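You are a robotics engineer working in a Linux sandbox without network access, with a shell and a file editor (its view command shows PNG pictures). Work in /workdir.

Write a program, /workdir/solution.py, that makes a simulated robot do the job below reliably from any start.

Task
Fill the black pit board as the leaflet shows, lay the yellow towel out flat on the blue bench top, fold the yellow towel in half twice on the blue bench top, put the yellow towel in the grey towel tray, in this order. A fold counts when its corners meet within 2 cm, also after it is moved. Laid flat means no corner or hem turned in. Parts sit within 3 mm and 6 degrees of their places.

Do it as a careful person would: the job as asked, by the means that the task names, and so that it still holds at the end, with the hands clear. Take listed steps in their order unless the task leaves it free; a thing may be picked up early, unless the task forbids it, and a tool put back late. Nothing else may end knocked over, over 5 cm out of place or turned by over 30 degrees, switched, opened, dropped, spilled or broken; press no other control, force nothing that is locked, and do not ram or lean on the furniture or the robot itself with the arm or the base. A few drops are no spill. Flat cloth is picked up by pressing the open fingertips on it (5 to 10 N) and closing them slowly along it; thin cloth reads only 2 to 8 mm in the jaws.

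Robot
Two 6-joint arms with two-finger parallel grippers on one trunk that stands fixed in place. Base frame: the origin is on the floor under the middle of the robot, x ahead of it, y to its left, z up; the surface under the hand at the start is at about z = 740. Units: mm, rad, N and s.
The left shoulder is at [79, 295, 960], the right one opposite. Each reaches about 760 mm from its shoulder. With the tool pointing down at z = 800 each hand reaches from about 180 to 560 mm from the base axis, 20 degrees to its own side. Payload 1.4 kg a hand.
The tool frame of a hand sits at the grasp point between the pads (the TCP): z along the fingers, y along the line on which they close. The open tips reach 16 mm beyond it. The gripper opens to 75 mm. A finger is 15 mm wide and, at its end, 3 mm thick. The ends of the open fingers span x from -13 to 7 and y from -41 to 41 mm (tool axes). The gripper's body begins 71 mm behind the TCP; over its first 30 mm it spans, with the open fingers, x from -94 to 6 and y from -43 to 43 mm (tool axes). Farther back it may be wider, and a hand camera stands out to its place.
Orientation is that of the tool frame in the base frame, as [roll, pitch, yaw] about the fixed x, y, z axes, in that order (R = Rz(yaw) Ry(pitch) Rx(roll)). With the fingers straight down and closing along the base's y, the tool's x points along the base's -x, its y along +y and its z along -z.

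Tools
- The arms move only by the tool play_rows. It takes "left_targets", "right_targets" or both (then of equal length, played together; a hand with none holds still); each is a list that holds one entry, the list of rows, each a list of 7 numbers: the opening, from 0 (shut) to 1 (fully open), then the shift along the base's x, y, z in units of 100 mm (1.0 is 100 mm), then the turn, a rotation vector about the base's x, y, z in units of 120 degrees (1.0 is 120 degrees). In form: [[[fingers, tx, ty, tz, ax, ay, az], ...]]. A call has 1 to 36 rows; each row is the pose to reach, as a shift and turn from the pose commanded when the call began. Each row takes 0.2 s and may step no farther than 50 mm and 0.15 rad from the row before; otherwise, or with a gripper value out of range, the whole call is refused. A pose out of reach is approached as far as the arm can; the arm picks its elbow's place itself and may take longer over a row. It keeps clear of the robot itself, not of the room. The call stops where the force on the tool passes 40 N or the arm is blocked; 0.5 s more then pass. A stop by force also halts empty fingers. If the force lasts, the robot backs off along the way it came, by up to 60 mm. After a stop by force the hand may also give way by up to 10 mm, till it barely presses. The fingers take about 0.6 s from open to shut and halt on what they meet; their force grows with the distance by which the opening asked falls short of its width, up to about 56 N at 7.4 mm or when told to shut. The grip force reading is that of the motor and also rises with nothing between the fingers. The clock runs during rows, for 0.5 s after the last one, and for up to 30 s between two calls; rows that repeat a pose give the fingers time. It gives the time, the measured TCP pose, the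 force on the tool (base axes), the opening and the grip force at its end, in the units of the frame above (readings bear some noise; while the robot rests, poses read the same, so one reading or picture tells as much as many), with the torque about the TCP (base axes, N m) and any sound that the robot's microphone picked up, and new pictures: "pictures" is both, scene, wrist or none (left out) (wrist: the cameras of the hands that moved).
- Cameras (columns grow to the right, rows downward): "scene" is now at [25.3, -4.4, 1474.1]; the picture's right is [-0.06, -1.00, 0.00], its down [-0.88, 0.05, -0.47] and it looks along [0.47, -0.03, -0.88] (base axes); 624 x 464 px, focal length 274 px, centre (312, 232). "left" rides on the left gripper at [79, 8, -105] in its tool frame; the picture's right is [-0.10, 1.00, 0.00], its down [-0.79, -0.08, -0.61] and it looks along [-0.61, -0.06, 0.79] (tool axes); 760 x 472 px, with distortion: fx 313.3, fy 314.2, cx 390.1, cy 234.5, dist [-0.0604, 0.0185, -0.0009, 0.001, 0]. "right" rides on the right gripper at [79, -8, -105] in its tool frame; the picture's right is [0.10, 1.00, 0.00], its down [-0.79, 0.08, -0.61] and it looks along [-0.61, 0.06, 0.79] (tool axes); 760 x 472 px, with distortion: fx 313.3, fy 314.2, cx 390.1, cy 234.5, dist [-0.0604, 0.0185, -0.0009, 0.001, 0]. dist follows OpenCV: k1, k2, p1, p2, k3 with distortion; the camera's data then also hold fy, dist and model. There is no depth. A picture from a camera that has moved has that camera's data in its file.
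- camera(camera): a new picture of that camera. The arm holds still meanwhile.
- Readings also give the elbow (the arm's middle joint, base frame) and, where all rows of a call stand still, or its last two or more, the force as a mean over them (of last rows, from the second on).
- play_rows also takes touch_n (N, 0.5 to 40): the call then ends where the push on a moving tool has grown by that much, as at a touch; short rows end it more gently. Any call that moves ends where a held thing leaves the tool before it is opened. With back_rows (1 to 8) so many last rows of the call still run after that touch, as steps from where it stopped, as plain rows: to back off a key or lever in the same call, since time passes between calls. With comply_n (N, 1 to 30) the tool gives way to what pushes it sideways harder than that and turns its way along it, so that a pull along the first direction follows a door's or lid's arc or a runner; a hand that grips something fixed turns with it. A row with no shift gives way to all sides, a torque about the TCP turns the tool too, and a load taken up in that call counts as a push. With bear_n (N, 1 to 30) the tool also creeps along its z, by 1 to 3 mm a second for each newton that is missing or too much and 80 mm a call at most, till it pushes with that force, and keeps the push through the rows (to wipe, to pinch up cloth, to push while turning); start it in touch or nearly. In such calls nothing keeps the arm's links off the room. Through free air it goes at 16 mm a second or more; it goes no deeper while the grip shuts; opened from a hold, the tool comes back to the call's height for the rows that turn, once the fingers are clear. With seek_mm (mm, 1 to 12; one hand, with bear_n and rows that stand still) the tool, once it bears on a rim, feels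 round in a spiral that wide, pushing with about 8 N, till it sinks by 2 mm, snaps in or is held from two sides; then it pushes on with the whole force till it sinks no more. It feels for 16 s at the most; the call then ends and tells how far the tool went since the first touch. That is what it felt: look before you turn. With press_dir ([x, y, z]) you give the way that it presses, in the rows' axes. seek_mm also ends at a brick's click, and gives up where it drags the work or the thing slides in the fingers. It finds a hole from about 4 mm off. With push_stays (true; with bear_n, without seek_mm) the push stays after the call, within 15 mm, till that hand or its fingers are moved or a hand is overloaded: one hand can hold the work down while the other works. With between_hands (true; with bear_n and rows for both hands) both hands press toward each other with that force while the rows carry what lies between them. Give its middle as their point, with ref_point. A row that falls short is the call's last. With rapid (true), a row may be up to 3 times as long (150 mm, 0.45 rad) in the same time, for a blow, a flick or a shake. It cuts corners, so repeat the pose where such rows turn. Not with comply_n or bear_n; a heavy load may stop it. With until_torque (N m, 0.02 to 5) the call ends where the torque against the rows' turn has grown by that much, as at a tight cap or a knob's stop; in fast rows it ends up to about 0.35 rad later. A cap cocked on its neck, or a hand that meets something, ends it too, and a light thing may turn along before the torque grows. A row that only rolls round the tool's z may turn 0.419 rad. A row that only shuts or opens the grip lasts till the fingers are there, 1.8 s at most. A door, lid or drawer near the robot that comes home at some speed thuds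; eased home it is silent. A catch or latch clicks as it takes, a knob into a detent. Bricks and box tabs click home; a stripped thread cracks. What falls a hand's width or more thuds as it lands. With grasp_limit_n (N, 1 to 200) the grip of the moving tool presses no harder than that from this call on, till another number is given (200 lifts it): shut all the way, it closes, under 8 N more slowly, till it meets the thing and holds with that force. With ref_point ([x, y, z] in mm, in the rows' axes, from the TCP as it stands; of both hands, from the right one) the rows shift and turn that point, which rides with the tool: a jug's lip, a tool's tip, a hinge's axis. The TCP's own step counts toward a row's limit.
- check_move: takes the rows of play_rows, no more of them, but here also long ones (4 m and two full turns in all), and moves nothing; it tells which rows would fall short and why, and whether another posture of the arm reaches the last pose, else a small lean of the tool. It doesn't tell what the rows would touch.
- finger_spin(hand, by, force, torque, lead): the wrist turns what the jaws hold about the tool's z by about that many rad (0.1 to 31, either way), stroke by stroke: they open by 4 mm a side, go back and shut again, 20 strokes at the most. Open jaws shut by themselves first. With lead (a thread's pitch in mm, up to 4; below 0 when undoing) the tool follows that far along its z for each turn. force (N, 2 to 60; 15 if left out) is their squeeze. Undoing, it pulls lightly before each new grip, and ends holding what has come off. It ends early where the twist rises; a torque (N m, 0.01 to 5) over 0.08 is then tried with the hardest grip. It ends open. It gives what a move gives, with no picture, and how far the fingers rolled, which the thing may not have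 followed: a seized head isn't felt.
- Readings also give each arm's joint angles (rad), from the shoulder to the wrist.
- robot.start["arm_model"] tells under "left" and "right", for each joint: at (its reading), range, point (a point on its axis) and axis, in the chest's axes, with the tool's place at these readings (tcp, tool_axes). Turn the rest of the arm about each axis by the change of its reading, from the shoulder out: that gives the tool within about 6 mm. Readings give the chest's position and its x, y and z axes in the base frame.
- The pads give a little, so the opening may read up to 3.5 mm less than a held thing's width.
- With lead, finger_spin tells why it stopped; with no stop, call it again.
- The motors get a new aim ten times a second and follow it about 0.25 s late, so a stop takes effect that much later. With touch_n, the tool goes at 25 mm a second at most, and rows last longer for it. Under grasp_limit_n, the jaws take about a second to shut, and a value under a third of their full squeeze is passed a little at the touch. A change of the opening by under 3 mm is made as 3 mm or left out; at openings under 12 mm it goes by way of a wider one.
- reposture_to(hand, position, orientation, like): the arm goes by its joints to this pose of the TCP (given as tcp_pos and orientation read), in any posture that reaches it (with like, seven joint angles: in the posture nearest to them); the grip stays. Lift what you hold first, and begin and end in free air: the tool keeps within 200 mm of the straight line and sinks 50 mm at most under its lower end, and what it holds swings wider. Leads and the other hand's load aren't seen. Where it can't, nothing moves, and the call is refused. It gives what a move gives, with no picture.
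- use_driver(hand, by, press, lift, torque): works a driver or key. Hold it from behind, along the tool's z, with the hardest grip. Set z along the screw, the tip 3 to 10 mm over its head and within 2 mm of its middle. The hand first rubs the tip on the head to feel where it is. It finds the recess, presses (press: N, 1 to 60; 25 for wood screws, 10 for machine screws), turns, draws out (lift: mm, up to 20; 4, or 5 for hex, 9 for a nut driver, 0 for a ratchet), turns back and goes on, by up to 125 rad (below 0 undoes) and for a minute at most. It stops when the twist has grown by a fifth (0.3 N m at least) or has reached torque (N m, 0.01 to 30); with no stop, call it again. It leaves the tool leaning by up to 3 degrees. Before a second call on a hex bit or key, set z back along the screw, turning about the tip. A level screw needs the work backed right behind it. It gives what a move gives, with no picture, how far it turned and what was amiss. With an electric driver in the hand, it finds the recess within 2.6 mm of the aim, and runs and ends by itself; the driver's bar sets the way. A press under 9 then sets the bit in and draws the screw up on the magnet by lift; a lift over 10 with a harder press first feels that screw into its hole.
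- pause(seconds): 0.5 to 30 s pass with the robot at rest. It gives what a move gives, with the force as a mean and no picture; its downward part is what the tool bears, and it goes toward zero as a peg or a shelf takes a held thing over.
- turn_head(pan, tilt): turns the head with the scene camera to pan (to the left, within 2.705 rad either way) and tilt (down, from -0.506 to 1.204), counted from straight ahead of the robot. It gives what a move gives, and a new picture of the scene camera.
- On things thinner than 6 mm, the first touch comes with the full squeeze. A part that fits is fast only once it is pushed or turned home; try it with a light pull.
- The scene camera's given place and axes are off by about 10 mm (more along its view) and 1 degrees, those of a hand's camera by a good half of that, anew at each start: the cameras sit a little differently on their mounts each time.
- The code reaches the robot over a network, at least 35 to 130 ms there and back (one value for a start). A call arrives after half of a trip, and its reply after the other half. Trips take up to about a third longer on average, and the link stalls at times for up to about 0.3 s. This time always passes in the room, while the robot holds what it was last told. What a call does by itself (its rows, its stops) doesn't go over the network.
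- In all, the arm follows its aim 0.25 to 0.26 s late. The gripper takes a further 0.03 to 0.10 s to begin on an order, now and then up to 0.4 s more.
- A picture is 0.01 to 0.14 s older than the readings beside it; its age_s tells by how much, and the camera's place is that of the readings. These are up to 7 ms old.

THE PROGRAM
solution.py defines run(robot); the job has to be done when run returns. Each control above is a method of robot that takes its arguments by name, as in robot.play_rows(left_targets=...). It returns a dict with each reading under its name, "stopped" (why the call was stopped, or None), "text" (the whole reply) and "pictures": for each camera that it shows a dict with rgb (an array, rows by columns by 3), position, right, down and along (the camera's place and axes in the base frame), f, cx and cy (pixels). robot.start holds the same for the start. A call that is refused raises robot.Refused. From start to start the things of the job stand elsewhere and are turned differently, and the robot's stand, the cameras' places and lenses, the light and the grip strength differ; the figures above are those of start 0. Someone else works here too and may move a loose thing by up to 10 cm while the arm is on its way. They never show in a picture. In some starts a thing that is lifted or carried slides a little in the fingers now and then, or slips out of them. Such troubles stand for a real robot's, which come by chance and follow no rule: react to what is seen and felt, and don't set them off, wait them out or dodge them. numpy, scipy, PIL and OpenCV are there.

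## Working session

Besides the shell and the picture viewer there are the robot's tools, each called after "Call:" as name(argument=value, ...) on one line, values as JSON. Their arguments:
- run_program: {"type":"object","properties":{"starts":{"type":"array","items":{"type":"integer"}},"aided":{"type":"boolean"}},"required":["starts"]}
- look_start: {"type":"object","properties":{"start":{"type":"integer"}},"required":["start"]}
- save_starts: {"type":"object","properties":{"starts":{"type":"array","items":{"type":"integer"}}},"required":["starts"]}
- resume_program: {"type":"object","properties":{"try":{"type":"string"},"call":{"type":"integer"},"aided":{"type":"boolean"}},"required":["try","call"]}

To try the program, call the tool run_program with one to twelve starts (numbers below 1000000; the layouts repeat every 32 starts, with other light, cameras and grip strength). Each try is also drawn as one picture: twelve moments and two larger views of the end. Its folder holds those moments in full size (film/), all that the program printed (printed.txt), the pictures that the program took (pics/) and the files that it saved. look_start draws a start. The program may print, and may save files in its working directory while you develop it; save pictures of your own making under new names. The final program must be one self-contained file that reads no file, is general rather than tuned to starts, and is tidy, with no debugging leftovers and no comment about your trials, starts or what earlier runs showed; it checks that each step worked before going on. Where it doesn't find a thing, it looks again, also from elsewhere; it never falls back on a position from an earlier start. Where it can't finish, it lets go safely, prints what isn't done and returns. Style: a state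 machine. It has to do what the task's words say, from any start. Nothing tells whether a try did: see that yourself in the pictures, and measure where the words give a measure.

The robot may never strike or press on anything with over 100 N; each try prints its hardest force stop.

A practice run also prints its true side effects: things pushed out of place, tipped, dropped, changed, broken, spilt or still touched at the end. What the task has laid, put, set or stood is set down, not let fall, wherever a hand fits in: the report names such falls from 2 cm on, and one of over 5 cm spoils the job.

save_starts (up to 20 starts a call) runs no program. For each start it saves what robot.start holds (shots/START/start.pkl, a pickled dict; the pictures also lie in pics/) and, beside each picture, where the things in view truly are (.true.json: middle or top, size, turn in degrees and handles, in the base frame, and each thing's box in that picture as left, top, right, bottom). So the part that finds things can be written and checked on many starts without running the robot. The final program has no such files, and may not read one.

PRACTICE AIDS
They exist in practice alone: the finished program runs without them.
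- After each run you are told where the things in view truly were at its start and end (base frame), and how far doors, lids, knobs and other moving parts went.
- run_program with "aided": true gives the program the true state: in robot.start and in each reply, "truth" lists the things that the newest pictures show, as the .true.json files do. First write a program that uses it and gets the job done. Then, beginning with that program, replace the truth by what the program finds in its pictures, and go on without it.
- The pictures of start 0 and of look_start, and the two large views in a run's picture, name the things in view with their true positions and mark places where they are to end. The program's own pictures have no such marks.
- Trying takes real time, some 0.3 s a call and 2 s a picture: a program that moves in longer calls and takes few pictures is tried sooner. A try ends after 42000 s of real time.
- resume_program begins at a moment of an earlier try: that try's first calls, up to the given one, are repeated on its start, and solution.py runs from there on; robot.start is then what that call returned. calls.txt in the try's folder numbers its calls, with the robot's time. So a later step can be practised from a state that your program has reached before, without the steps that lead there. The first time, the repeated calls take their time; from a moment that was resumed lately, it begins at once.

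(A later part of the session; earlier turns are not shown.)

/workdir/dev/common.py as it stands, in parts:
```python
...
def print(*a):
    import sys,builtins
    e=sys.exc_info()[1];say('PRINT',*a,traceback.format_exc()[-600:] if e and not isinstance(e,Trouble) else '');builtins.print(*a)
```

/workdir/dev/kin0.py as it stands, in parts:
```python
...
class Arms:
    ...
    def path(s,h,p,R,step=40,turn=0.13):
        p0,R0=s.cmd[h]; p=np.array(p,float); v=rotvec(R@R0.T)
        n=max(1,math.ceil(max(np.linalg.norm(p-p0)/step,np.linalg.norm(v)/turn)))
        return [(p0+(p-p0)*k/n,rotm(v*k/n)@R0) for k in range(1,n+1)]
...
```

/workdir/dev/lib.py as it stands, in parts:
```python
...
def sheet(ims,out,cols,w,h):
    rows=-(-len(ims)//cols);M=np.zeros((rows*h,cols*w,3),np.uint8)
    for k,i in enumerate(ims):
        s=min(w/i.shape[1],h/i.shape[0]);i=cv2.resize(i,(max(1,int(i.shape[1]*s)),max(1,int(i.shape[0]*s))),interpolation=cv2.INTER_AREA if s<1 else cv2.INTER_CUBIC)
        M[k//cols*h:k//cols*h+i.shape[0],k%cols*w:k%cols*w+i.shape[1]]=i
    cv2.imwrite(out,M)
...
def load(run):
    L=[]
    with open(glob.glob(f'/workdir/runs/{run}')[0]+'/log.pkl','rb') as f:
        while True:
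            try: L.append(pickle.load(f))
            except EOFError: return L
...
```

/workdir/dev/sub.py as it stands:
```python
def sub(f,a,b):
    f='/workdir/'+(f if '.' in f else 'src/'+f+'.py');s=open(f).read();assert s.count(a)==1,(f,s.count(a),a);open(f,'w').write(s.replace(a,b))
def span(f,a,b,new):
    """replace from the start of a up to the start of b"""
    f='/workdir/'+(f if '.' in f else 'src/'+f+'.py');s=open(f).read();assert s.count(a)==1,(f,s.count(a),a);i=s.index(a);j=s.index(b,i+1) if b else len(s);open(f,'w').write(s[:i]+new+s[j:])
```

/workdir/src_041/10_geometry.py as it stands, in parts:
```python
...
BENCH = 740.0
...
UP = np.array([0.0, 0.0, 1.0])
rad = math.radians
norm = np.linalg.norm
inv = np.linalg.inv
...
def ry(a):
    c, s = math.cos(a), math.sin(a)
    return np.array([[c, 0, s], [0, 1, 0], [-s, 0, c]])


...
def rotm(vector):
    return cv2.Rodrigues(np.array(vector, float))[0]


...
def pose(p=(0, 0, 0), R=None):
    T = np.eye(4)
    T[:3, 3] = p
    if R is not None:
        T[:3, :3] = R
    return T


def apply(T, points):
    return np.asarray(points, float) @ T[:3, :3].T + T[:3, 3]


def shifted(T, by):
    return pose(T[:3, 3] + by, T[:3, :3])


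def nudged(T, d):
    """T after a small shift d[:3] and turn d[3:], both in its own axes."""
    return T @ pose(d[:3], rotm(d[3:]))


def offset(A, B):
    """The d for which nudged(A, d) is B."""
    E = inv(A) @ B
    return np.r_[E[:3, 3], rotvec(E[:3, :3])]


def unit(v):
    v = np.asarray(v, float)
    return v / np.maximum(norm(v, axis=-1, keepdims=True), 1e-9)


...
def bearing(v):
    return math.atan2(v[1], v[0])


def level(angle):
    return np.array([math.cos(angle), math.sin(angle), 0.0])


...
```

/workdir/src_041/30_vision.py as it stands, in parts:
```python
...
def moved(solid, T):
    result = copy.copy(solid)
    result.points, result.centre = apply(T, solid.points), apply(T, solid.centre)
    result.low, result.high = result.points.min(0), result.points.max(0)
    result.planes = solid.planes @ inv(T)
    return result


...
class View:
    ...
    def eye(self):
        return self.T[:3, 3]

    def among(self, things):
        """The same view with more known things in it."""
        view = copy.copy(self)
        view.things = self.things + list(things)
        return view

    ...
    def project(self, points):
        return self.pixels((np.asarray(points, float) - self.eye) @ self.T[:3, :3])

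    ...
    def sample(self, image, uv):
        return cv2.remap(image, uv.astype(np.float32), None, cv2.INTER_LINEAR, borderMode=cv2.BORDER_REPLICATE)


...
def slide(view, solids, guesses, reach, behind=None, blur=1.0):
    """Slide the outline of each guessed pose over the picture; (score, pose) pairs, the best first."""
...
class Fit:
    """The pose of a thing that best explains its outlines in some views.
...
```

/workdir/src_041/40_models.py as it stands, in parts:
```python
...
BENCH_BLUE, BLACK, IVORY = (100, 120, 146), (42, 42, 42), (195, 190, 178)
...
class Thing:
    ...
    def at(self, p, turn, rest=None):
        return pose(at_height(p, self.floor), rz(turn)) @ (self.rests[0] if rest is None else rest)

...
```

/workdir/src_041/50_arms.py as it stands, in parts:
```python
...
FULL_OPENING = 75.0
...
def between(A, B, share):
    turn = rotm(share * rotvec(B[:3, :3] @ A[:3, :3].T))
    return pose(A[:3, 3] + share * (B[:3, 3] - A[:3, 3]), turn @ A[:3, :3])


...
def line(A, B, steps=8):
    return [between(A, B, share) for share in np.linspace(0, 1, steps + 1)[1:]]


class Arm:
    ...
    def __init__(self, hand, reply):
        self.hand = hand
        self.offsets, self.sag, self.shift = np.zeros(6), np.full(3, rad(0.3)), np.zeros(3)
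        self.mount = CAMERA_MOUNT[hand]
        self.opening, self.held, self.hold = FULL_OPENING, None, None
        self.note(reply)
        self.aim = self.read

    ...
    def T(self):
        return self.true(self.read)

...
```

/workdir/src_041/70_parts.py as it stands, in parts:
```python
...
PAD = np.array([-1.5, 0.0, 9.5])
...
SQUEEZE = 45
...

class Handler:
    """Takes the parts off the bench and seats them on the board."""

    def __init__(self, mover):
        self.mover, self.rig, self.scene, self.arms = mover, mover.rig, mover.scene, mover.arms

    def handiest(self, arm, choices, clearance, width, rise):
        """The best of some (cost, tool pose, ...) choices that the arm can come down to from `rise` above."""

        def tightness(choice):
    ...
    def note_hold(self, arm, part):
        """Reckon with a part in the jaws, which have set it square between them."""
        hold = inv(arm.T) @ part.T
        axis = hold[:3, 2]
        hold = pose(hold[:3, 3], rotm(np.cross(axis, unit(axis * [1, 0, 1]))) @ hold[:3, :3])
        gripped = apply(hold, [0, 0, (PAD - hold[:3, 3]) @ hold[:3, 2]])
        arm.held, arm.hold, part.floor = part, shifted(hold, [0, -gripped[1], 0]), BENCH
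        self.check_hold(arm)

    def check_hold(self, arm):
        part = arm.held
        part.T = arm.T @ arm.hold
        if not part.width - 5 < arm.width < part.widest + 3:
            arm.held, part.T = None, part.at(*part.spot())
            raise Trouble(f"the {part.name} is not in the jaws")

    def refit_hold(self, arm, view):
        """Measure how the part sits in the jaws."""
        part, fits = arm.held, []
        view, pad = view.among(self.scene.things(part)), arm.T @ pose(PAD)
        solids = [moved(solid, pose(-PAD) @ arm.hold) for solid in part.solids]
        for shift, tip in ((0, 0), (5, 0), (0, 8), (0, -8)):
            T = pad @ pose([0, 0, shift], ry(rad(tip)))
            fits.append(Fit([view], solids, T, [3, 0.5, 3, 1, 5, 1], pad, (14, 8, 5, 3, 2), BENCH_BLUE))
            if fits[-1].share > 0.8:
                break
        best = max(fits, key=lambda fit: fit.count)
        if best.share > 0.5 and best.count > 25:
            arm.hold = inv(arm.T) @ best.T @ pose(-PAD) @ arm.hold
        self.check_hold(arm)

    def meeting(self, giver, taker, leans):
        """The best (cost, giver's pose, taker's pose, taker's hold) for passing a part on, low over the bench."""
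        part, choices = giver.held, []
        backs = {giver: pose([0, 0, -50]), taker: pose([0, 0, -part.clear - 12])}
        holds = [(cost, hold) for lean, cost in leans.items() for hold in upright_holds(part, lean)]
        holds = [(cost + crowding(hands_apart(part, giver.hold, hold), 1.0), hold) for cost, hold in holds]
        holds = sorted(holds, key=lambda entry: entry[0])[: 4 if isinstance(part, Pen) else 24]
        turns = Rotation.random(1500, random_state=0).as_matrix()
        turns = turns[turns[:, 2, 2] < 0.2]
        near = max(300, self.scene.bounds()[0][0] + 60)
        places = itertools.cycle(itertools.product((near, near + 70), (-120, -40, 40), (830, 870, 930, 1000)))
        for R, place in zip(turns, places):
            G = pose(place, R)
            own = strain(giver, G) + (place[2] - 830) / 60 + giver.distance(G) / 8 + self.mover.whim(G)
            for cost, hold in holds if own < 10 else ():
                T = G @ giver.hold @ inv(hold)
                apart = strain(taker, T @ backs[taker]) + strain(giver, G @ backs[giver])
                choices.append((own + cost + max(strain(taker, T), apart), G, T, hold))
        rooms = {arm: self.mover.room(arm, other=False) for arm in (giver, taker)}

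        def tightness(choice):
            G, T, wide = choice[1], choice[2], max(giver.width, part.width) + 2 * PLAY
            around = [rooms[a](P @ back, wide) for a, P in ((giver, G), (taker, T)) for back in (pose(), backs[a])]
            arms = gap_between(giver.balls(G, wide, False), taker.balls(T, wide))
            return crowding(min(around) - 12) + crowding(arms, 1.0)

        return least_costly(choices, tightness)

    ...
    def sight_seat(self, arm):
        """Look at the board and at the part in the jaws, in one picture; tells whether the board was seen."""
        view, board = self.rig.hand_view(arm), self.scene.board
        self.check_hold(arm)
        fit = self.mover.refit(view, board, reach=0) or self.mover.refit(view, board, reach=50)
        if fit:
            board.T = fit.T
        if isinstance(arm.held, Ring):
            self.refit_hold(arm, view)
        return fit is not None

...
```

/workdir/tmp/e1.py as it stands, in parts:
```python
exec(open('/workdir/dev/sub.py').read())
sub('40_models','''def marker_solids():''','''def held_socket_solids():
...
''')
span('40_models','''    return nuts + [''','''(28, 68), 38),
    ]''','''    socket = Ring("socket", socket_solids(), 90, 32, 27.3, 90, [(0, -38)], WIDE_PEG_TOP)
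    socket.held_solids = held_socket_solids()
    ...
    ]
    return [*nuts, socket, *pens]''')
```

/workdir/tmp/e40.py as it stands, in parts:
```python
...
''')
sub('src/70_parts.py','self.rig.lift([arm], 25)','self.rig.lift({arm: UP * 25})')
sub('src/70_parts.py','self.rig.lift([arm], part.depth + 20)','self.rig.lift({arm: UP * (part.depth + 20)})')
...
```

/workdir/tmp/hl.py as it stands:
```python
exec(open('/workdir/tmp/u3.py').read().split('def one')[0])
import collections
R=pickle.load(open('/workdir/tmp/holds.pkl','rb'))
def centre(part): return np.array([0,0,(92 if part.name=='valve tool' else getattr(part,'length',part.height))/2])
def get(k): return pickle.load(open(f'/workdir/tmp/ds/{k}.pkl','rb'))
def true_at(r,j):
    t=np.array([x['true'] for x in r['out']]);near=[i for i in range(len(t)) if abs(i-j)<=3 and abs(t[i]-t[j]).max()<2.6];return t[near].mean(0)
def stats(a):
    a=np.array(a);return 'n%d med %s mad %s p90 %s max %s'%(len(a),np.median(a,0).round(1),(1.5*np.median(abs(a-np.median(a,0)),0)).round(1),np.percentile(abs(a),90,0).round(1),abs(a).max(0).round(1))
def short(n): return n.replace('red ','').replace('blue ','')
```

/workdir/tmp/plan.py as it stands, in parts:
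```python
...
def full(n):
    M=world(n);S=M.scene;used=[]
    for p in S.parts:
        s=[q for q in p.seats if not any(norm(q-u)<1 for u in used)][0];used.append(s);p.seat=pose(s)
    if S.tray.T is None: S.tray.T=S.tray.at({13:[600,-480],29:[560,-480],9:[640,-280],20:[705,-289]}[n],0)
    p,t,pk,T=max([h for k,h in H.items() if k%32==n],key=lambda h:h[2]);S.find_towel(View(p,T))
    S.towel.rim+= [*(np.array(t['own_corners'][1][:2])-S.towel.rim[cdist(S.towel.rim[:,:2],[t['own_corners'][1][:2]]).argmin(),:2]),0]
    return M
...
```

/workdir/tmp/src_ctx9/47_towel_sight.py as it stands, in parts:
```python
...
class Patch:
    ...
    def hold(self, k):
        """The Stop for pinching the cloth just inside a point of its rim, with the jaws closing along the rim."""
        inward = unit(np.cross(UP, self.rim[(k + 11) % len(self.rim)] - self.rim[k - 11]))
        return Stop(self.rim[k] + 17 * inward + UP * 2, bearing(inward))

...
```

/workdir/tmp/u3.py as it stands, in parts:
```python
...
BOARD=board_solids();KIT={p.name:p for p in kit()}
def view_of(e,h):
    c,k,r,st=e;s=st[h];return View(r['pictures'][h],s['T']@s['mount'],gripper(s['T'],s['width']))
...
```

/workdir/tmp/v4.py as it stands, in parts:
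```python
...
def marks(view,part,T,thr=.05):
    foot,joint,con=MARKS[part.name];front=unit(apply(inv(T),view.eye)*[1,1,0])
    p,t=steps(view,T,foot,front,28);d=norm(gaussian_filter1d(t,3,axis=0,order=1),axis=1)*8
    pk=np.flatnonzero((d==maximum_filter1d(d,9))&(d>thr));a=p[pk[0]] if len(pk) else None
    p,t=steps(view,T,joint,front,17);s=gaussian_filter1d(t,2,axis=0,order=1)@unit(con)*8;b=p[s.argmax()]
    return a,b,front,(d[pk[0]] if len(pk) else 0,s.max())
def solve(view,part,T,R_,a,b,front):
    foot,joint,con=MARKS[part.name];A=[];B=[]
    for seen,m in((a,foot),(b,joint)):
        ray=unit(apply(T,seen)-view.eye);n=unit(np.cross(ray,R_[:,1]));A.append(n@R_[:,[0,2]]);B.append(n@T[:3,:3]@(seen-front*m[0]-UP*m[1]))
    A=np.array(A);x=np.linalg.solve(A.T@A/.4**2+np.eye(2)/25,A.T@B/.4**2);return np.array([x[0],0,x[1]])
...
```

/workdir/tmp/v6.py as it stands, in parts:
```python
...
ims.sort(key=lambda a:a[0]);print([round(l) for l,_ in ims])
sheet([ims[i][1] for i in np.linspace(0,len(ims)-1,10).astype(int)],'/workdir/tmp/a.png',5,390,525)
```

```bash
cd /workdir; python - <<'E'
s=open('tmp/e1.py').read().replace("""'''(28, 68), 38),
    ]''',""","None,").replace("return [*nuts, socket, *pens]'''","return [*nuts, socket, *pens]\n'''")
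exec(s)
E
tail -18 src/40_models.py; cat > tmp/v8.py <<'E'
exec(open('/workdir/tmp/hl.py').read())
def down_pen(view,image,T,mark,angles,reach):
    front=bearing(apply(inv(T),view.eye));rises=np.arange(reach,-reach,-.25)
    rim=np.array([level(front+rad(a))*mark[0]+UP*mark[1] for a in angles])
    samples=view.sample(image,view.project(apply(T,rim[:,None]+rises[:,None]*UP)))
    return rises,samples,gaussian_filter1d(samples,3,axis=1,order=1),apply(T,rim[len(rim)//2])
def pen_slide(view,pen,T,axes,thr):
    rises,rgb,slope,foot=down_pen(view,view.rgb,T,pen.marks[0],range(-42,43,14),28)
    step=np.median(norm(slope,axis=2),axis=0)/(norm(np.median(rgb[:,:20],axis=(0,1)))+15)*8
    ends=rises[(step==maximum_filter1d(step,9))&(step>thr)]
    rises,_,slope,joint=down_pen(view,view.tones,T,pen.marks[1],(-12,0,12),17)
    change=slope.mean(0)@pen.contrast*8
    if not len(ends): return None
    normals=unit(np.cross([foot+ends[0]*T[:3,2]-view.eye,joint+rises[change.argmax()]*T[:3,2]-view.eye],axes[:,1]))
    A,b=normals@axes,normals@T[:3,2]*[ends[0],rises[change.argmax()]]
    return np.linalg.solve(A.T@A+np.eye(3)*.005,A.T@b),change.max(),ends[0],rises[change.argmax()]
TH=(.08,.11,.15,.2)
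def one(k):
    r=R[k];D=get(k);h=r['hand'];part=KIT[r['name']];H0=D['L'][r['out'][0]['n']][3][h]['hold'];out=[]
    for j,o in enumerate(r['out']):
        e=D['L'][o['n']];v=view_of(e,h);G=e[3][h]['T'];Ht=shifted(H0,true_at(r,j)-apply(H0,centre(part)));side=np.cross([0,1,0],o['up'])
        row=dict(k=k,j=j,n=o['n'],prior=(H0[:3,3]-Ht[:3,3])@side,tilt=o['tilt'],height=apply(inv(o['board']),(G@Ht)[:3,3])[2]-46,true=pen_slide(v,part,G@Ht,G[:3,:3],.11))
        for thr in TH:
            q=pen_slide(v,part,G@H0,G[:3,:3],thr)
            if q is None: row[thr]=None;continue
            err=H0[:3,3]+q[0]-Ht[:3,3];row[thr]=(err@side,err@o['up'],q[1],norm(q[0]))
        out.append(row)
    return out
if __name__=='__main__':
    ks=[k for k,r in R.items() if r['over'] and r['out'] and isinstance(KIT[r['name']],Pen)]
    with Pool(2) as p: O=sum(p.map(one,ks),[])
    pickle.dump(O,open('/workdir/tmp/v8.pkl','wb'))
    for name in('valve tool','paint marker','pressure tester'):
        rows=[o for o in O if R[o['k']]['name']==name and o['tilt']<4 and o['height']>1];print(name,'marks',stats([o['true'][1:] for o in rows if o['true']]))
        for thr in TH:
            a=np.array([o[thr][:2] for o in rows if o[thr]]);print('  ',thr,stats(a),'bad',(abs(a[:,0]-np.median(a[:,0]))>3).mean().round(2),'none',sum(not o[thr] for o in rows))
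E
python tmp/v8.py
```

```text
        return self.width


def kit():
    """The loose parts in the order of the leaflet."""
    nuts = [
        Ring(f"{name} wheel nut", nut_solids(colour), 60, 36, 5, 112, [(x, -40), (x, 40)], PEG_TOP)
        for name, colour, x in (("red", RED, -84), ("blue", BLUE, 84))
        for _ in range(2)
    ]
    socket = Ring("socket", socket_solids(), 90, 32, 27.3, 90, [(0, -38)], WIDE_PEG_TOP)
    socket.held_solids = held_socket_solids()
    pens = [
        Pen("valve tool", valve_tool_solids(), 13, (14, 51), 0, ((6.5, 1.3), (1.8, 63.8)), (GREEN, (60, 60, 62))),
        Pen("paint marker", marker_solids(), 15, (28, 72), -38, ((7.4, 1.2), (7.7, 87.4)), (ORANGE, WHITE)),
        Pen("pressure tester", tester_solids(), 12, (28, 68), 38, ((5, -0.2), (6.5, 108.7)), (CHROME, BLACK)),
    ]
    return [*nuts, socket, *pens]
valve tool marks n210 med [0.3 0.  0. ] mad [0.1 0.8 0.8] p90 [0.5 1.5 1.2] max [0.6 8.  7. ]
   0.08 n212 med [0.  0.2] mad [1.7 1.5] p90 [7.4 9.9] max [67.2 65.4] bad 0.18 none 15
   0.11 n209 med [-0.1  0.2] mad [1.7 1.5] p90 [3.1 2.9] max [23.3 13.9] bad 0.11 none 18
   0.15 n207 med [-0.1  0.3] mad [1.7 1.5] p90 [3.6 2.9] max [10.4 13.9] bad 0.12 none 20
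   0.2 n203 med [-0.1  0.4] mad [1.9 1.6] p90 [5.6 4.7] max [24.6 21. ] bad 0.15 none 24
paint marker marks n183 med [ 0.7 -0.5  0. ] mad [0.1 1.5 0.4] p90 [0.9 4.1 0.8] max [ 0.9 26.2  1. ]
   0.08 n183 med [-0.2  0.2] mad [1.7 0.9] p90 [4.3 2.7] max [53.8 17.8] bad 0.12 none 6
   0.11 n181 med [-0.3  0.3] mad [1.6 0.9] p90 [3.4 2.2] max [51.2 17.8] bad 0.11 none 8
   0.15 n177 med [-0.3  0.3] mad [1.6 1. ] p90 [3.6 2.2] max [51.2 17.5] bad 0.11 none 12
   0.2 n165 med [-0.4  0.3] mad [1.5 0.9] p90 [3. 2.] max [50.  15.7] bad 0.09 none 24
pressure tester marks n255 med [ 0.6 -0.8 -0.2] mad [0.1 1.5 0.4] p90 [0.7 3.2 0.9] max [ 0.8  5.8 11.5]
   0.08 n255 med [-0.7  0.2] mad [2.  1.1] p90 [4.8 2.8] max [41.8 21.8] bad 0.18 none 0
   0.11 n255 med [-0.8  0.2] mad [1.9 1. ] p90 [4.1 2.4] max [13.5 14.9] bad 0.15 none 0
   0.15 n255 med [-0.9  0.3] mad [1.9 1.1] p90 [4.8 2.5] max [18.6 14.9] bad 0.17 none 0
   0.2 n254 med [-0.9  0.3] mad [1.9 1.2] p90 [5.7 2.7] max [25.5 16.3] bad 0.19 none 1
```

```bash
cd /workdir; cat > tmp/v9.py <<'E'
exec(open('/workdir/tmp/v8.py').read().split('TH=')[0])
def one(k):
    r=R[k];D=get(k);h=r['hand'];part=KIT[r['name']];H0=D['L'][r['out'][0]['n']][3][h]['hold'];out=[];H=H0;hist=[];rows=[]
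    for j,o in enumerate(r['out']):
        e=D['L'][o['n']];v=view_of(e,h);G=e[3][h]['T'];Ht=shifted(H0,true_at(r,j)-apply(H0,centre(part)))
        q=pen_slide(v,part,G@H0,G[:3,:3],.12)
        if q and norm(q[0])<18: hist.append(q[0])
        rows.append((o['n'],o['board'],Ht,H0 if not hist else shifted(H0,hist[-1]),H0 if not hist else shifted(H0,np.median(hist[-3:],0)),H0 if not hist else shifted(H0,np.median(hist[-5:],0)),o['tilt']))
    for n,left in r['lowers']:
        c=[x for x in rows if x[0]<n]
        if not c: continue
        m,B,*Hs,tilt=c[-1]
        # pose when the foot reaches the rim
        Gs=[D['L'][i][3][h]['T'] for i in range(m,n+1)];z=[apply(inv(B),(G@Hs[0])[:3,3])[2]-46 for G in Gs];i=next((i for i,a in enumerate(z) if a<2),len(z)-1)
        G=between(Gs[max(0,i-1)],Gs[i],float(np.clip((z[max(0,i-1)]-2)/(z[max(0,i-1)]-z[i]+1e-6),0,1)))
        s=unit(np.cross(G[:3,1],UP));out.append((r['name'],left<17,[(( G@H)[:3,3]-apply(B,part.seats[0]))@s for H in Hs],((G@Hs[0])[:3,3]-apply(B,part.seats[0]))@G[:3,1],tilt))
    return out
if __name__=='__main__':
    ks=[k for k,r in R.items() if r['over'] and r['out'] and isinstance(KIT[r['name']],Pen)]
    with Pool(2) as p: O=sum(p.map(one,ks),[])
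    im=np.full((660,1500,3),255,np.uint8)
    for a,name in enumerate(('valve tool','paint marker','pressure tester')):
        for b in range(4):
            x0,y0=b*375+187,a*220+110;cv2.line(im,(x0-180,y0),(x0+180,y0),(180,)*3)
            for t in range(-12,13,2): cv2.line(im,(x0+t*14,y0-100),(x0+t*14,y0+100),(225,)*3 if t else (120,)*3)
            cv2.putText(im,name[:5]+' '+('truth','last','med3','med5')[b],(x0-180,y0-85),0,.5,(0,0,0))
            for nm,ok,x,y,t in O:
                if nm==name: cv2.circle(im,(int(x0+x[b]*14),int(y0-y*14)),3,(0,150,0) if ok else (0,0,255),-1)
    cv2.imwrite('/workdir/tmp/a.png',im)
E
python tmp/v9.py
```

```text
(no output)
```

View /workdir/tmp/a.png

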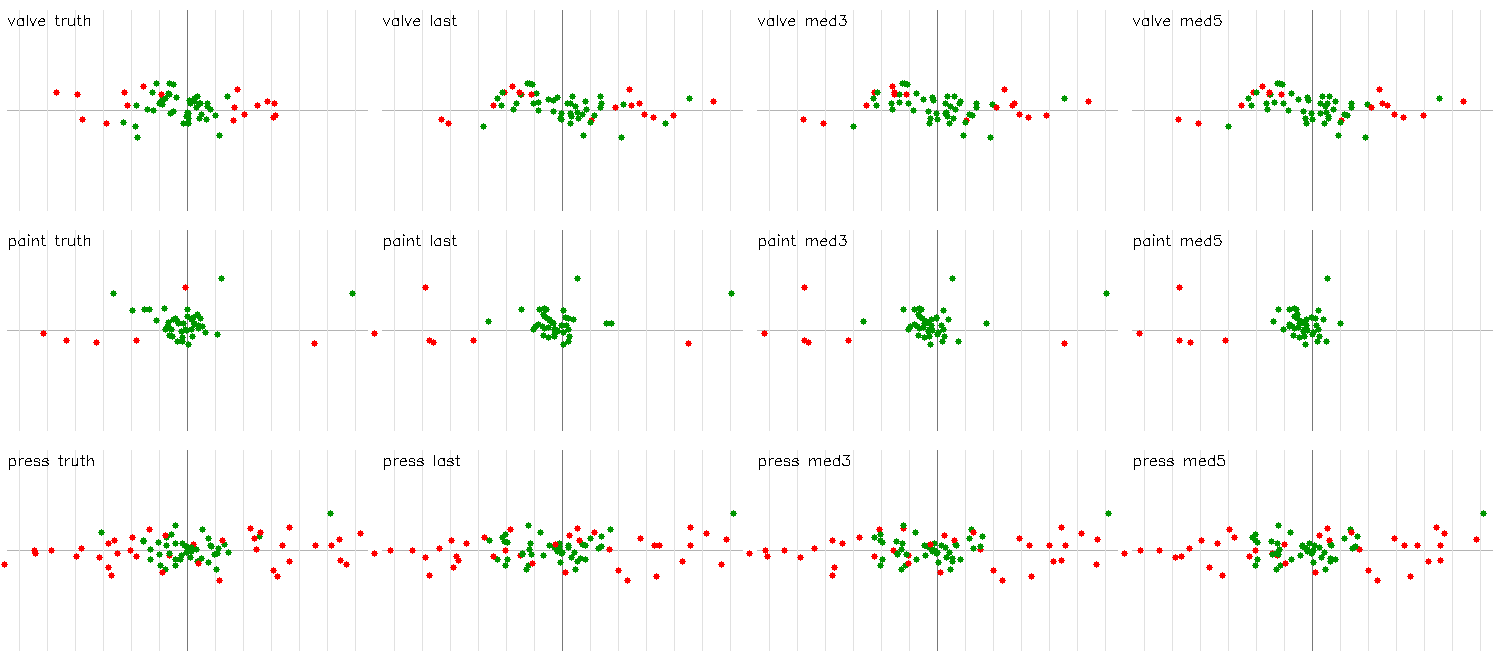

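```bash
cd /workdir; cat > tmp/v10.py <<'E'
exec(open('/workdir/tmp/hl.py').read())
import re
def one(d):
    L=load(os.path.basename(d));out=[]
    for n,(c,k,r,st) in enumerate(L):
        if k.get('grasp_limit_n')==SQUEEZE and n>5:
            h='left' if 'left_targets' in k else 'right'
            if st[h]['T'][2,3]>815 or st[h]['T'][2,2]>-.6: continue
            m=max(i for i in range(n) if L[i][0]=='camera')
            if n-m>6: continue
            out.append((os.path.basename(d),n+1,[(round(L[i][2][h+'_ft_force'][2]),round(L[i][3][h]['T'][2,3]-740)) for i in range(m+1,n+1)]))
    return out
with Pool(2) as p: O=sum(p.map(one,sorted(glob.glob('/workdir/runs/04[01]_start*'))),[])
f=np.array([max(a for a,b in o[2][:-1]) for o in O]);print(len(O),np.percentile(f,[50,90,97]));print(*[o for o,a in zip(O,f) if a>7],sep='\n')
sh=collections.defaultdict(list)
for d in glob.glob('/workdir/runs/0[34]*_start*'):
    if int(os.path.basename(d)[:3])<38 or not os.path.exists(d+'/log.txt'): continue
    last=None
    for l in open(d+'/log.txt'):
        if ' locate (' in l: last=l.split("'")[1]
        if ' seat (' in l:
            v=re.findall(r"\('(\w{3})', (?:np.float64\()?([\d.]+|None)",l);c=[b for a,b in v if a==last[:3]]
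            if c: sh[short(last)].append(-1 if c[-1]=='None' else float(c[-1]))
for k,v in sh.items(): print(k,len(v),'None',v.count(-1),sorted(a for a in v if a>=0)[:8])
E
python tmp/v10.py
```

```text
216 [1. 4. 7.]
('040_start424', 243, [(0, 41), (1, 24), (5, 20), (8, 19), (7, 19)])
('040_start427', 207, [(1, 43), (1, 27), (5, 24), (8, 24), (6, 22)])
('040_start435', 214, [(0, 42), (1, 25), (9, 20), (2, 20)])
('040_start445', 161, [(1, 41), (1, 26), (8, 20), (5, 20)])
('041_start463', 79, [(1, 52), (8, 39), (21, 39), (30, 37), (-1, 36)])
('041_start475', 283, [(0, 43), (2, 30), (8, 24), (8, 23), (6, 24)])
wheel nut 186 None 7 [0.56, 0.56, 0.59, 0.61, 0.64, 0.72, 0.72, 0.72]
socket 44 None 0 [0.14, 0.96, 0.98, 0.99, 0.99, 0.99, 0.99, 1.0]
valve tool 43 None 0 [0.36, 0.38, 0.48, 0.49, 0.49, 0.5, 0.51, 0.52]
paint marker 42 None 0 [0.51, 0.6, 0.66, 0.69, 0.71, 0.76, 0.79, 0.8]
pressure tester 42 None 0 [0.0, 0.15, 0.41, 0.52, 0.53, 0.53, 0.55, 0.56]
```

```bash
cd /workdir; cat > tmp/e2.py <<'E'
exec(open('/workdir/dev/sub.py').read())
sub('70_parts','''class Handler:
''','''def held_fit(view, solids, pad):
    """Fit a part, given in the pads' axes, that may have slid between them; or pivoted, where that is clearly so."""
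    ray = unit(apply(inv(pad), view.eye) * [1, 0, 1])
    slid = slide(view, solids, [pad @ pose(ray * d) for d in (0, -7, 7)], 44, BENCH_BLUE)[:1]
    starts = [pad] + [pose(T[:3, 3], pad[:3, :3]) for _, T in slid]
    fits = [Fit([view], solids, T, [4, 0.5, 4, 0.1, 0.1, 2], pad, (6, 4, 3, 2, 2), BENCH_BLUE) for T in starts]
    best = max(fits, key=lambda fit: fit.count)
    if best.share > 0.66:
        return best
    starts = [pad @ pose(R=ry(rad(tip))) for tip in (0, -8, 8)]
    fits = [Fit([view], solids, T, [3, 0.5, 3, 1, 5, 1], pad, (14, 8, 5, 3, 2), BENCH_BLUE) for T in starts]
    pivoted = max(fits, key=lambda fit: fit.count)
    return pivoted if pivoted.count > 1.15 * best.count else best


def down_pen(view, image, T, mark, angles, reach):
    """Samples of an image down some lines on a pen's near side, and the points that they are taken at."""
    front = bearing(apply(inv(T), view.eye))
    rim = np.array([level(front + rad(angle)) * mark[0] + UP * mark[1] for angle in angles])
    points = apply(T, rim[:, None] + np.arange(reach, -reach, -0.25)[:, None] * UP)
    samples = view.sample(image, view.project(points))
    return samples, 8 * gaussian_filter1d(samples, 3, axis=1, order=1), points[len(rim) // 2]


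def pen_shift(view, pen, T, axes):
    """How far an upright pen in the jaws lies from T, in the tool's axes, by where its two marks show; or None."""
    rgb, slope, lower = down_pen(view, view.rgb, T, pen.marks[0], range(-42, 43, 14), 28)
    step = np.median(norm(slope, axis=2), axis=0) / (norm(np.median(rgb[:, :20], axis=(0, 1))) + 15)
    ends = lower[(step == maximum_filter1d(step, 9)) & (step > 0.12)]
    _, slope, upper = down_pen(view, view.tones, T, pen.marks[1], (-12, 0, 12), 17)
    change = slope.mean(0) @ pen.contrast
    if not len(ends) or change.max() < 0.12:
        return None
    seen, expected = np.array([ends[0], upper[change.argmax()]]), [line[len(line) // 2] for line in (lower, upper)]
    normals = unit(np.cross(seen - view.eye, axes[:, 1]))
    A, b = normals @ axes, (normals * (seen - expected)).sum(1)
    shift = np.linalg.solve(A.T @ A + 0.005 * np.eye(3), A.T @ b)
    return shift if norm(shift) < 18 else None


class Handler:
''')
span('70_parts','''    def refit_hold(self''','''    def meeting(''','''    def refit_hold(self, arm, view):
        """Measure how the part sits in the jaws."""
        solids = [moved(solid, pose(-PAD) @ arm.hold) for solid in arm.held.held_solids]
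        fit = held_fit(view.among(self.scene.things(arm.held)), solids, arm.T @ pose(PAD))
        if fit.share > 0.5 and fit.count > 25:
            arm.hold = inv(arm.T) @ fit.T @ pose(-PAD) @ arm.hold
        self.check_hold(arm)

    def gauge_pen(self, arm, view):
        """Measure how an upright pen sits in the jaws; one stray measure is outvoted by the two before it."""
        shift = pen_shift(view, arm.held, arm.T @ arm.hold, arm.T[:3, :3])
        if shift is not None:
            arm.measures.append(arm.hold[:3, 3] + shift)
            arm.hold = pose(np.median(arm.measures[-3:], axis=0), arm.hold[:3, :3])
        self.check_hold(arm)

''')
sub('70_parts','''[0, -gripped[1], 0]), BENCH
''','''[0, -gripped[1], 0]), BENCH
        arm.measures = [arm.hold[:3, 3]]
''')
sub('50_arms','''self.opening, self.held, self.hold = FULL_OPENING, None, None''','''self.opening, self.held, self.hold, self.measures = FULL_OPENING, None, None, []''')
sub('70_parts','''        if isinstance(arm.held, Ring):
            self.refit_hold(arm, view)
''','''        (self.refit_hold if isinstance(arm.held, Ring) else self.gauge_pen)(arm, view)
''')
E
python tmp/e2.py; cat > tmp/v11.py <<'E'
exec(open('/workdir/tmp/hl.py').read())
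class A: pass
class Sc:
    def things(s,*a): return s.t
def one(k):
    r=R[k];D=get(k);h=r['hand'];part=KIT[r['name']];H=Handler.__new__(Handler);H.scene=Sc();H.check_hold=lambda a:None;a=A();a.held=part
    a.hold=D['L'][r['out'][0]['n']][3][h]['hold'];a.measures=[a.hold[:3,3]];out=[]
    for j,o in enumerate(r['out']):
        e=D['L'][o['n']];v=view_of(e,h);H.scene.t=[(BOARD,o['board'])];a.T=e[3][h]['T'];side=np.cross([0,1,0],o['up']);t=true_at(r,j)
        (H.refit_hold if isinstance(part,Ring) else H.gauge_pen)(a,v);err=apply(a.hold,centre(part))-t
        out.append((short(r['name']),k,j,err@side,err@o['up'],np.degrees(np.arccos(a.hold[:3,2]@o['up']))-o['tilt'],o['tilt']))
    return out
if __name__=='__main__':
    ks=[k for k,r in R.items() if r['out'] and (r['over'] or isinstance(KIT[r['name']],Ring))]
    with Pool(2) as p: O=sum(p.map(one,ks),[])
    for name in sorted({o[0] for o in O}):
        print(name,stats([o[3:6] for o in O if o[0]==name and o[2]>0]))
        print('   ',[(o[1][6:],o[2],round(o[3]),round(o[5]),round(o[6])) for o in O if o[0]==name and o[2]>0 and (abs(o[3])>(3.5 if name in('socket','wheel nut') else 5.5) or abs(o[5])>5)][:24])
E
time python tmp/v11.py | sed "s/, /,/g;s/'//g"
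```

```text
paint marker n166 med [-0.3  0.4 -0.4] mad [2.  1.3 0.8] p90 [ 9.5 12.3  1.3] max [29.5 17.   6.3]
    [(art425_227,1,-9,-5,6),(art425_227,2,-10,-6,6),(art425_227,3,-9,-6,6),(art425_227,4,-10,-6,8),(art425_227,5,-9,-6,9),(art425_227,6,-9,-6,8),(art425_227,7,-9,-5,8),(art425_227,8,-9,-6,8),(art472_272,6,-14,0,3),(art472_272,7,-14,-1,3),(art472_272,8,-20,-1,3),(art472_272,9,-21,1,1),(art472_272,10,-21,1,2),(art472_272,11,-21,1,1),(art472_272,12,-20,-1,5),(art472_272,13,-19,-1,6),(art472_272,14,-19,-1,6),(art472_272,15,-19,-1,6),(art472_272,16,-19,-1,6),(art472_272,17,-21,1,3),(art472_272,18,-21,2,3),(art472_272,19,-22,2,3),(art472_272,20,-29,2,3)]
pressure tester n299 med [-1.2  0.6 -0.7] mad [2.  1.1 1.3] p90 [3.2 1.8 2. ] max [10.4  5.1  3.8]
    [(art397_395,2,-10,-4,4),(art397_395,3,-10,-4,4),(art397_395,7,-7,-2,5),(art397_395,8,-7,-3,6),(art397_395,13,-7,-1,3),(art397_395,14,-7,-1,3),(art397_395,15,-7,-1,3),(art397_395,23,-7,0,4),(art460_510,22,-10,2,3)]
socket n293 med [-0.2  0.1  0.1] mad [0.5 0.3 0.6] p90 [0.8 0.5 0.8] max [1.4 1.1 1.8]
    []
valve tool n206 med [0.1 0.4 0. ] mad [1.6 1.7 0.8] p90 [4.5 3.7 0.9] max [ 8.6 14.   1.6]
    [(art384_179,5,7,0,0),(art386_197,1,8,-1,1),(art386_197,2,9,-1,1),(art391_197,2,8,-1,1),(art391_197,3,8,0,0),(art391_197,4,8,0,0),(art404_178,2,6,-1,1),(art472_205,5,6,0,0),(art472_205,6,6,0,1),(art472_205,7,6,0,2),(art472_205,8,6,0,2),(art472_205,9,6,0,3),(art472_205,10,6,0,2),(art472_205,11,6,-1,3),(art472_205,12,7,0,3),(art472_205,13,7,0,2)]
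wheel nut n737 med [ 0.5 -0.7 -0.2] mad [0.8 0.5 0.6] p90 [1.8 1.3 0.8] max [4.6 5.1 4.8]
    [(art401_92,1,4,-1,2),(art404_75,1,5,0,1),(art404_75,2,4,0,2),(art468_84,1,4,0,1),(art479_120,5,4,0,1)]
real	0m37.534s
user	1m10.012s
sys	0m2.834s
```

```bash
cd /workdir; cat > tmp/v12.py <<'E'
exec(open('/workdir/tmp/v11.py').read().split('def one')[0])
ims=[]
for key,js in(('472_272',(2,6,9)),('425_227',(0,3)),('397_395',(1,2)),('386_197',(0,1)),('472_205',(7,))):
    k=[k for k in R if k.endswith(key)][0]
    r=R[k];D=get(k);h=r['hand'];part=KIT[r['name']];H=Handler.__new__(Handler);H.check_hold=lambda a:None;a=A();a.held=part
    a.hold=D['L'][r['out'][0]['n']][3][h]['hold'];a.measures=[a.hold[:3,3]]
    for j,o in enumerate(r['out']):
        e=D['L'][o['n']];v=view_of(e,h);a.T=e[3][h]['T'];s=pen_shift(v,part,a.T@a.hold,a.T[:3,:3]);T=a.T@shifted(a.hold,0 if s is None else s);Tt=a.T@shifted(a.hold,true_at(r,j)-apply(a.hold,centre(part)));H.gauge_pen(a,v)
        if j in js:
            im=cv2.resize(v.rgb[...,::-1].astype(np.uint8),None,fx=2,fy=2,interpolation=cv2.INTER_CUBIC)
            for P,c in((T,(0,255,0)),(Tt,(255,0,255))):
                f=bearing(apply(inv(P),v.eye))
                for m in part.marks: cv2.circle(im,tuple(int(x) for x in v.project(apply(P,level(f)*m[0]+UP*m[1]))*2+.5),3,c,-1)
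            c=v.project(apply(Tt,[0,0,50]))*2;im=cv2.getRectSubPix(im,(300,540),tuple(c))[::-1,::-1].copy();cv2.putText(im,'%s %d'%(key,j),(5,25),0,.7,(0,255,255),2);ims.append(im)
sheet(ims,'/workdir/tmp/a.png',5,300,540)
E
python tmp/v12.py
```

```text
(no output)
```

View /workdir/tmp/a.png

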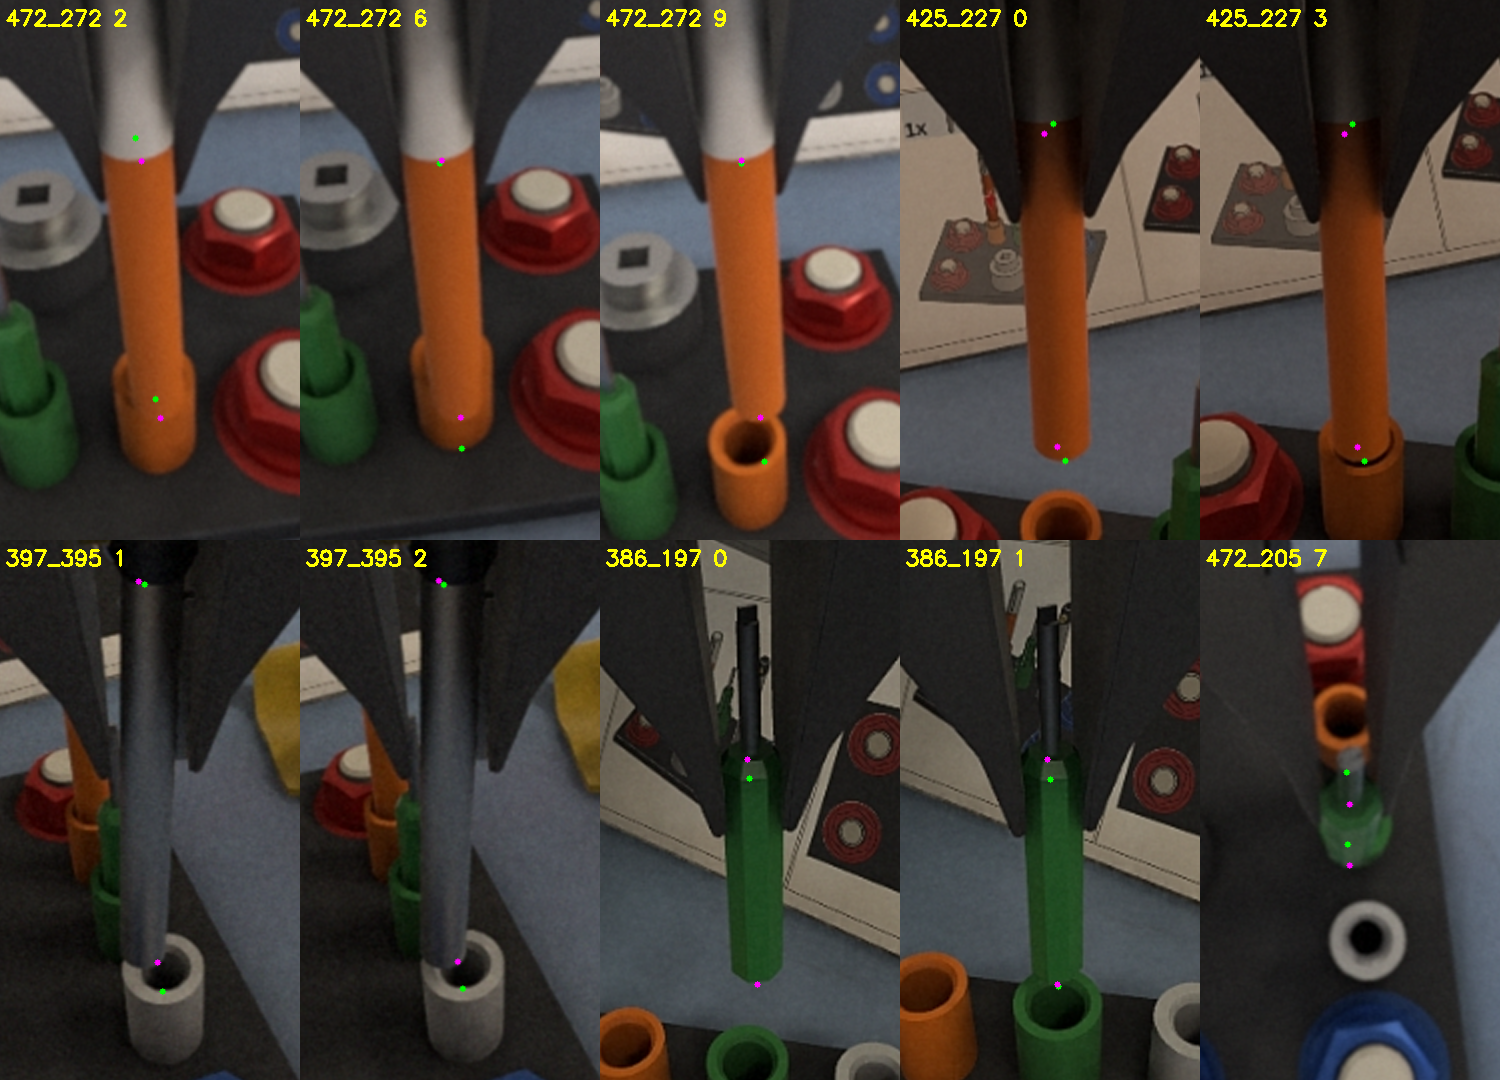

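```bash
cd /workdir; cat > tmp/e3.py <<'E'
exec(open('/workdir/dev/sub.py').read())
span('70_parts','''def down_pen(''','''class Handler:''','''def pen_aside(view, pen, T, across):
    """How far the lower end of a pen in the jaws lies to the side of where T has it, by its two flanks."""
    radius, spots = pen.marks[0][0], np.arange(-16, 16.1, 0.25)
    points = apply(T, np.arange(6, 24)[:, None] * UP)[:, None] + spots[:, None] * across
    slope = gaussian_filter1d(view.sample(view.tones, view.project(points)), 2, axis=1, order=1)
    edges = np.tanh(30 * norm(slope, axis=2)).mean(0)
    flanks = np.interp(spots - radius, spots, edges, 0, 0) * np.interp(spots + radius, spots, edges, 0, 0)
    return spots[(flanks * np.exp(-0.5 * (spots / 7) ** 2)).argmax()]


def down_pen(view, image, T, mark, angles, reach):
    """Samples of an image and their slopes down some lines on a pen's near side, and the middle line's points."""
    front = bearing(apply(inv(T), view.eye))
    rim = np.array([level(front + rad(angle)) * mark[0] + UP * mark[1] for angle in angles])
    points = apply(T, rim[:, None] + np.arange(reach, -reach, -0.25)[:, None] * UP)
    samples = view.sample(image, view.project(points))
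    return samples, 8 * gaussian_filter1d(samples, 3, axis=1, order=1), points[len(rim) // 2]


def first_peak(values, least):
    return next(iter(np.flatnonzero((values == maximum_filter1d(values, 9)) & (values > least))), None)


def pen_hold(view, pen, G, hold):
    """How an upright pen sits in a hand at G, by where its flanks and its two marks show; None if they are unclear."""
    swing = pen_aside(view, pen, G @ hold, G[:3, 1]) / (pen.grips[1] - 15)
    hold = pose(PAD, rotm(swing * np.cross([0, 1, 0], hold[:3, 2]))) @ pose(-PAD) @ hold
    rgb, slope, lower = down_pen(view, view.rgb, G @ hold, pen.marks[0], range(-42, 43, 14), 28)
    end = first_peak(np.median(norm(slope, axis=2), axis=0) / (norm(np.median(rgb[:, :20], axis=(0, 1))) + 15), 0.11)
    _, slope, upper = down_pen(view, view.tones, G @ hold, pen.marks[1], (-12, 0, 12), 17)
    change = slope.mean(0) @ pen.contrast
    joint = first_peak(change, max(0.12, JT * change.max()))
    if end is None or joint is None:
        return None
    seen, expected = np.array([lower[end], upper[joint]]), [lower[len(lower) // 2], upper[len(upper) // 2]]
    normals = unit(np.cross(seen - view.eye, G[:3, 1]))
    A, b = normals @ G[:3, :3], (normals * (seen - expected)).sum(1)
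    shift = np.linalg.solve(A.T @ A + 0.005 * np.eye(3), A.T @ b)
    return shifted(hold, shift) if norm(shift) < 17 else None


''')
span('70_parts','''        shift = pen_shift(view, arm.held''','''        self.check_hold(arm)

    def meeting''','''        first = arm.measures[0]
        hold = pen_hold(view, arm.held, arm.T, first)
        if hold is not None:
            arm.measures.append(hold)
            arm.hold = nudged(first, np.median([offset(first, H) for H in arm.measures[-3:]], axis=0))
''')
sub('70_parts','arm.measures = [arm.hold[:3, 3]]','arm.measures = [arm.hold]')
E
python tmp/e3.py; cat > tmp/v13.py <<'E'
exec(open('/workdir/tmp/hl.py').read())
def one(a):
    global JT
    k,JT=a
    r=R[k];D=get(k);h=r['hand'];part=KIT[r['name']];H0=D['L'][r['out'][0]['n']][3][h]['hold'];out=[]
    for j,o in enumerate(r['out']):
        e=D['L'][o['n']];v=view_of(e,h);G=e[3][h]['T'];side=np.cross([0,1,0],o['up']);t=true_at(r,j);H=pen_hold(v,part,G,H0)
        if H is None: out.append((r['name'],k,j,np.nan,np.nan,np.nan,o['tilt']));continue
        err=apply(H,centre(part))-t;out.append((r['name'],k,j,err@side,err@o['up'],H[1,3],o['tilt'],np.degrees(np.arccos(H[:3,2]@o['up']))))
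    return out
if __name__=='__main__':
  ks=[k for k,r in R.items() if r['out'] and r['over'] and isinstance(KIT[r['name']],Pen)]
  for jt in eval(sys.argv[1]):
    with Pool(2) as p: O=sum(p.map(one,[(k,jt) for k in ks]),[])
    for name in sorted({o[0] for o in O}):
        a=np.array([o[3:6] for o in O if o[0]==name and o[6]<4]);print(jt,name[:5],stats(a[~np.isnan(a[:,0])]),'none',np.isnan(a[:,0]).sum(),'bad',(abs(a[:,0])>4).sum())
  for k in ks:
    y=np.array([o[5] for o in O if o[1]==k]);y=y[~np.isnan(y)]
    if len(y) and abs(y).max()>2.2: print(R[k]['name'][:5],k[9:],y.round(1)[:14],[round(o[6]) for o in O if o[1]==k][:6],len(R[k]['lowers']))
E
python tmp/v13.py "(.99,.6,.4)"
```

```text
0.99 paint n167 med [-0.3  0.3 -0.3] mad [1.5 0.9 0.5] p90 [2.3 1.7 0.9] max [8.5 2.8 1.6] none 29 bad 5
0.99 press n254 med [-0.5  0.   0.3] mad [2.1 1.  1.4] p90 [3.  1.5 2.3] max [18.6 13.9  4.8] none 16 bad 14
0.99 valve n217 med [-0.1  0.3 -0.3] mad [1.6 1.5 0.5] p90 [2.7 2.6 0.7] max [ 9.7 10.5  1.4] none 28 bad 13
0.6 paint n167 med [-0.3  0.3 -0.3] mad [1.5 0.9 0.5] p90 [2.3 1.7 0.9] max [8.5 2.8 1.6] none 29 bad 5
0.6 press n249 med [-0.4  0.   0.3] mad [2.1 0.9 1.4] p90 [2.9 1.5 2.3] max [18.6 13.9  4.8] none 21 bad 14
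0.6 valve n221 med [-0.3  0.4 -0.3] mad [1.5 1.5 0.5] p90 [2.5 2.4 0.7] max [9.7 6.6 1.4] none 24 bad 6
0.4 paint n167 med [-0.3  0.3 -0.3] mad [1.5 0.9 0.5] p90 [2.3 1.7 0.9] max [8.5 2.8 1.6] none 29 bad 5
0.4 press n242 med [-0.4 -0.   0.3] mad [2.1 1.  1.4] p90 [3.3 1.6 2.3] max [18.6 20.5  4.8] none 28 bad 18
0.4 valve n221 med [-0.3  0.4 -0.3] mad [1.5 1.5 0.5] p90 [2.5 2.4 0.7] max [9.7 6.6 1.4] none 24 bad 6
press 385_325 [-1.3  2.3  2.6 -1.  -1. ] [1, 0, 1, 0, 0] 1
press 394_380 [-4.5  2.3  2.3] [2, 2, 1] 1
press 397_303 [-0.6 -0.6 -0.6 -1.6 -1.  -1.  -0.6 -0.6 -1.9 -1.  -1.  -1.  -1.  -1. ] [2, 1, 2, 2, 2, 2] 5
press 397_395 [2.3 2.3 1.9 1.9 1.9 1.9 3.5 1.9 2.3 2.3 2.6 5.5 2.3 2.6] [3, 4, 4, 4, 4, 4] 5
press 397_486 [-4.5] [1, 1, 1, 1, 1, 1] 3
press 400_249 [-0.6 -1.6 -0.3  0.3  0.3 -2.3  0.6  0.6 -2.6] [1, 1, 1, 1, 3, 3] 2
press 401_317 [ 4.4  0.   0.   0.3 -0.3  0. ] [2, 1, 1, 2, 1, 1] 1
press 411_383 [-4.8  1.6 -1.9] [0, 2, 3] 2
press 424_283 [-0.3 -0.3  0.  -2.6 -2.6] [1, 1, 0, 1, 1] 1
press 425_280 [-1.9  2.2  2.2 -1.9  1.9  1.9 -1.3  1.3  1.   1.3  1.   1.3] [1, 1, 1, 3, 4, 4] 3
press 427_258 [1.9 1.3 1.3 1.3 1.3 1.3 0.9 0.6 0.9 0.9 3.4 1.3 1.9 1.6] [0, 0, 0, 0, 2, 2] 4
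press 438_285 [-0.6  0.   0.  -0.6  0.3  0.3 -1.  -2.6 -2.6 -2.6 -2.6 -2.6] [1, 1, 1, 2, 4, 3] 3
press 464_239 [-1.9 -1.6 -2.3 -1.9] [2, 1, 1, 1, 1] 1
press 475_323 [-2.5 -2.9 -2.9 -2.9] [1, 1, 2, 1] 1
```

```bash
cd /workdir; cat > tmp/v14.py <<'E'
exec(open('/workdir/tmp/hl.py').read())
ims=[];part=KIT['pressure tester'];JT=.6
for key,js in(('394_380',(0,1)),('397_303',(2,8)),('397_395',(0,2)),('401_317',(0,1)),('411_383',(0,1,2)),('425_280',(0,1,4)),('475_323',(0,2)),('438_285',(2,8)),('464_239',(0,2))):
    k=[k for k in R if k.endswith(key)][0];r=R[k];D=get(k);h=r['hand'];H0=D['L'][r['out'][0]['n']][3][h]['hold']
    for j in js:
        e=D['L'][r['out'][j]['n']];v=view_of(e,h);G=e[3][h]['T'];T=G@H0;c=pen_aside(v,part,T,G[:3,1]);sp=np.arange(-16,16.1,.2)
        im=v.sample(v.rgb,v.project(apply(T,np.arange(105,-15,-.25)[:,None]*UP)[:,None]+sp[:,None]*G[:3,1]));im=np.clip((im/255)**.7*330,0,255)[...,::-1].astype(np.uint8).copy()
        for s in(-5,5): im[320:400:4,int((c+s+16)*5)]=(0,255,0);im[200:320:8,int((s+16)*5)]=(255,0,255)
        cv2.putText(im,'%s %d w%.0f'%(key[:3],j,e[3][h]['width']),(2,15),0,.5,(0,255,255));ims.append(im)
sheet(ims,'/workdir/tmp/a.png',10,170,490)
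E
python tmp/v14.py
```

```text
(no output)
```

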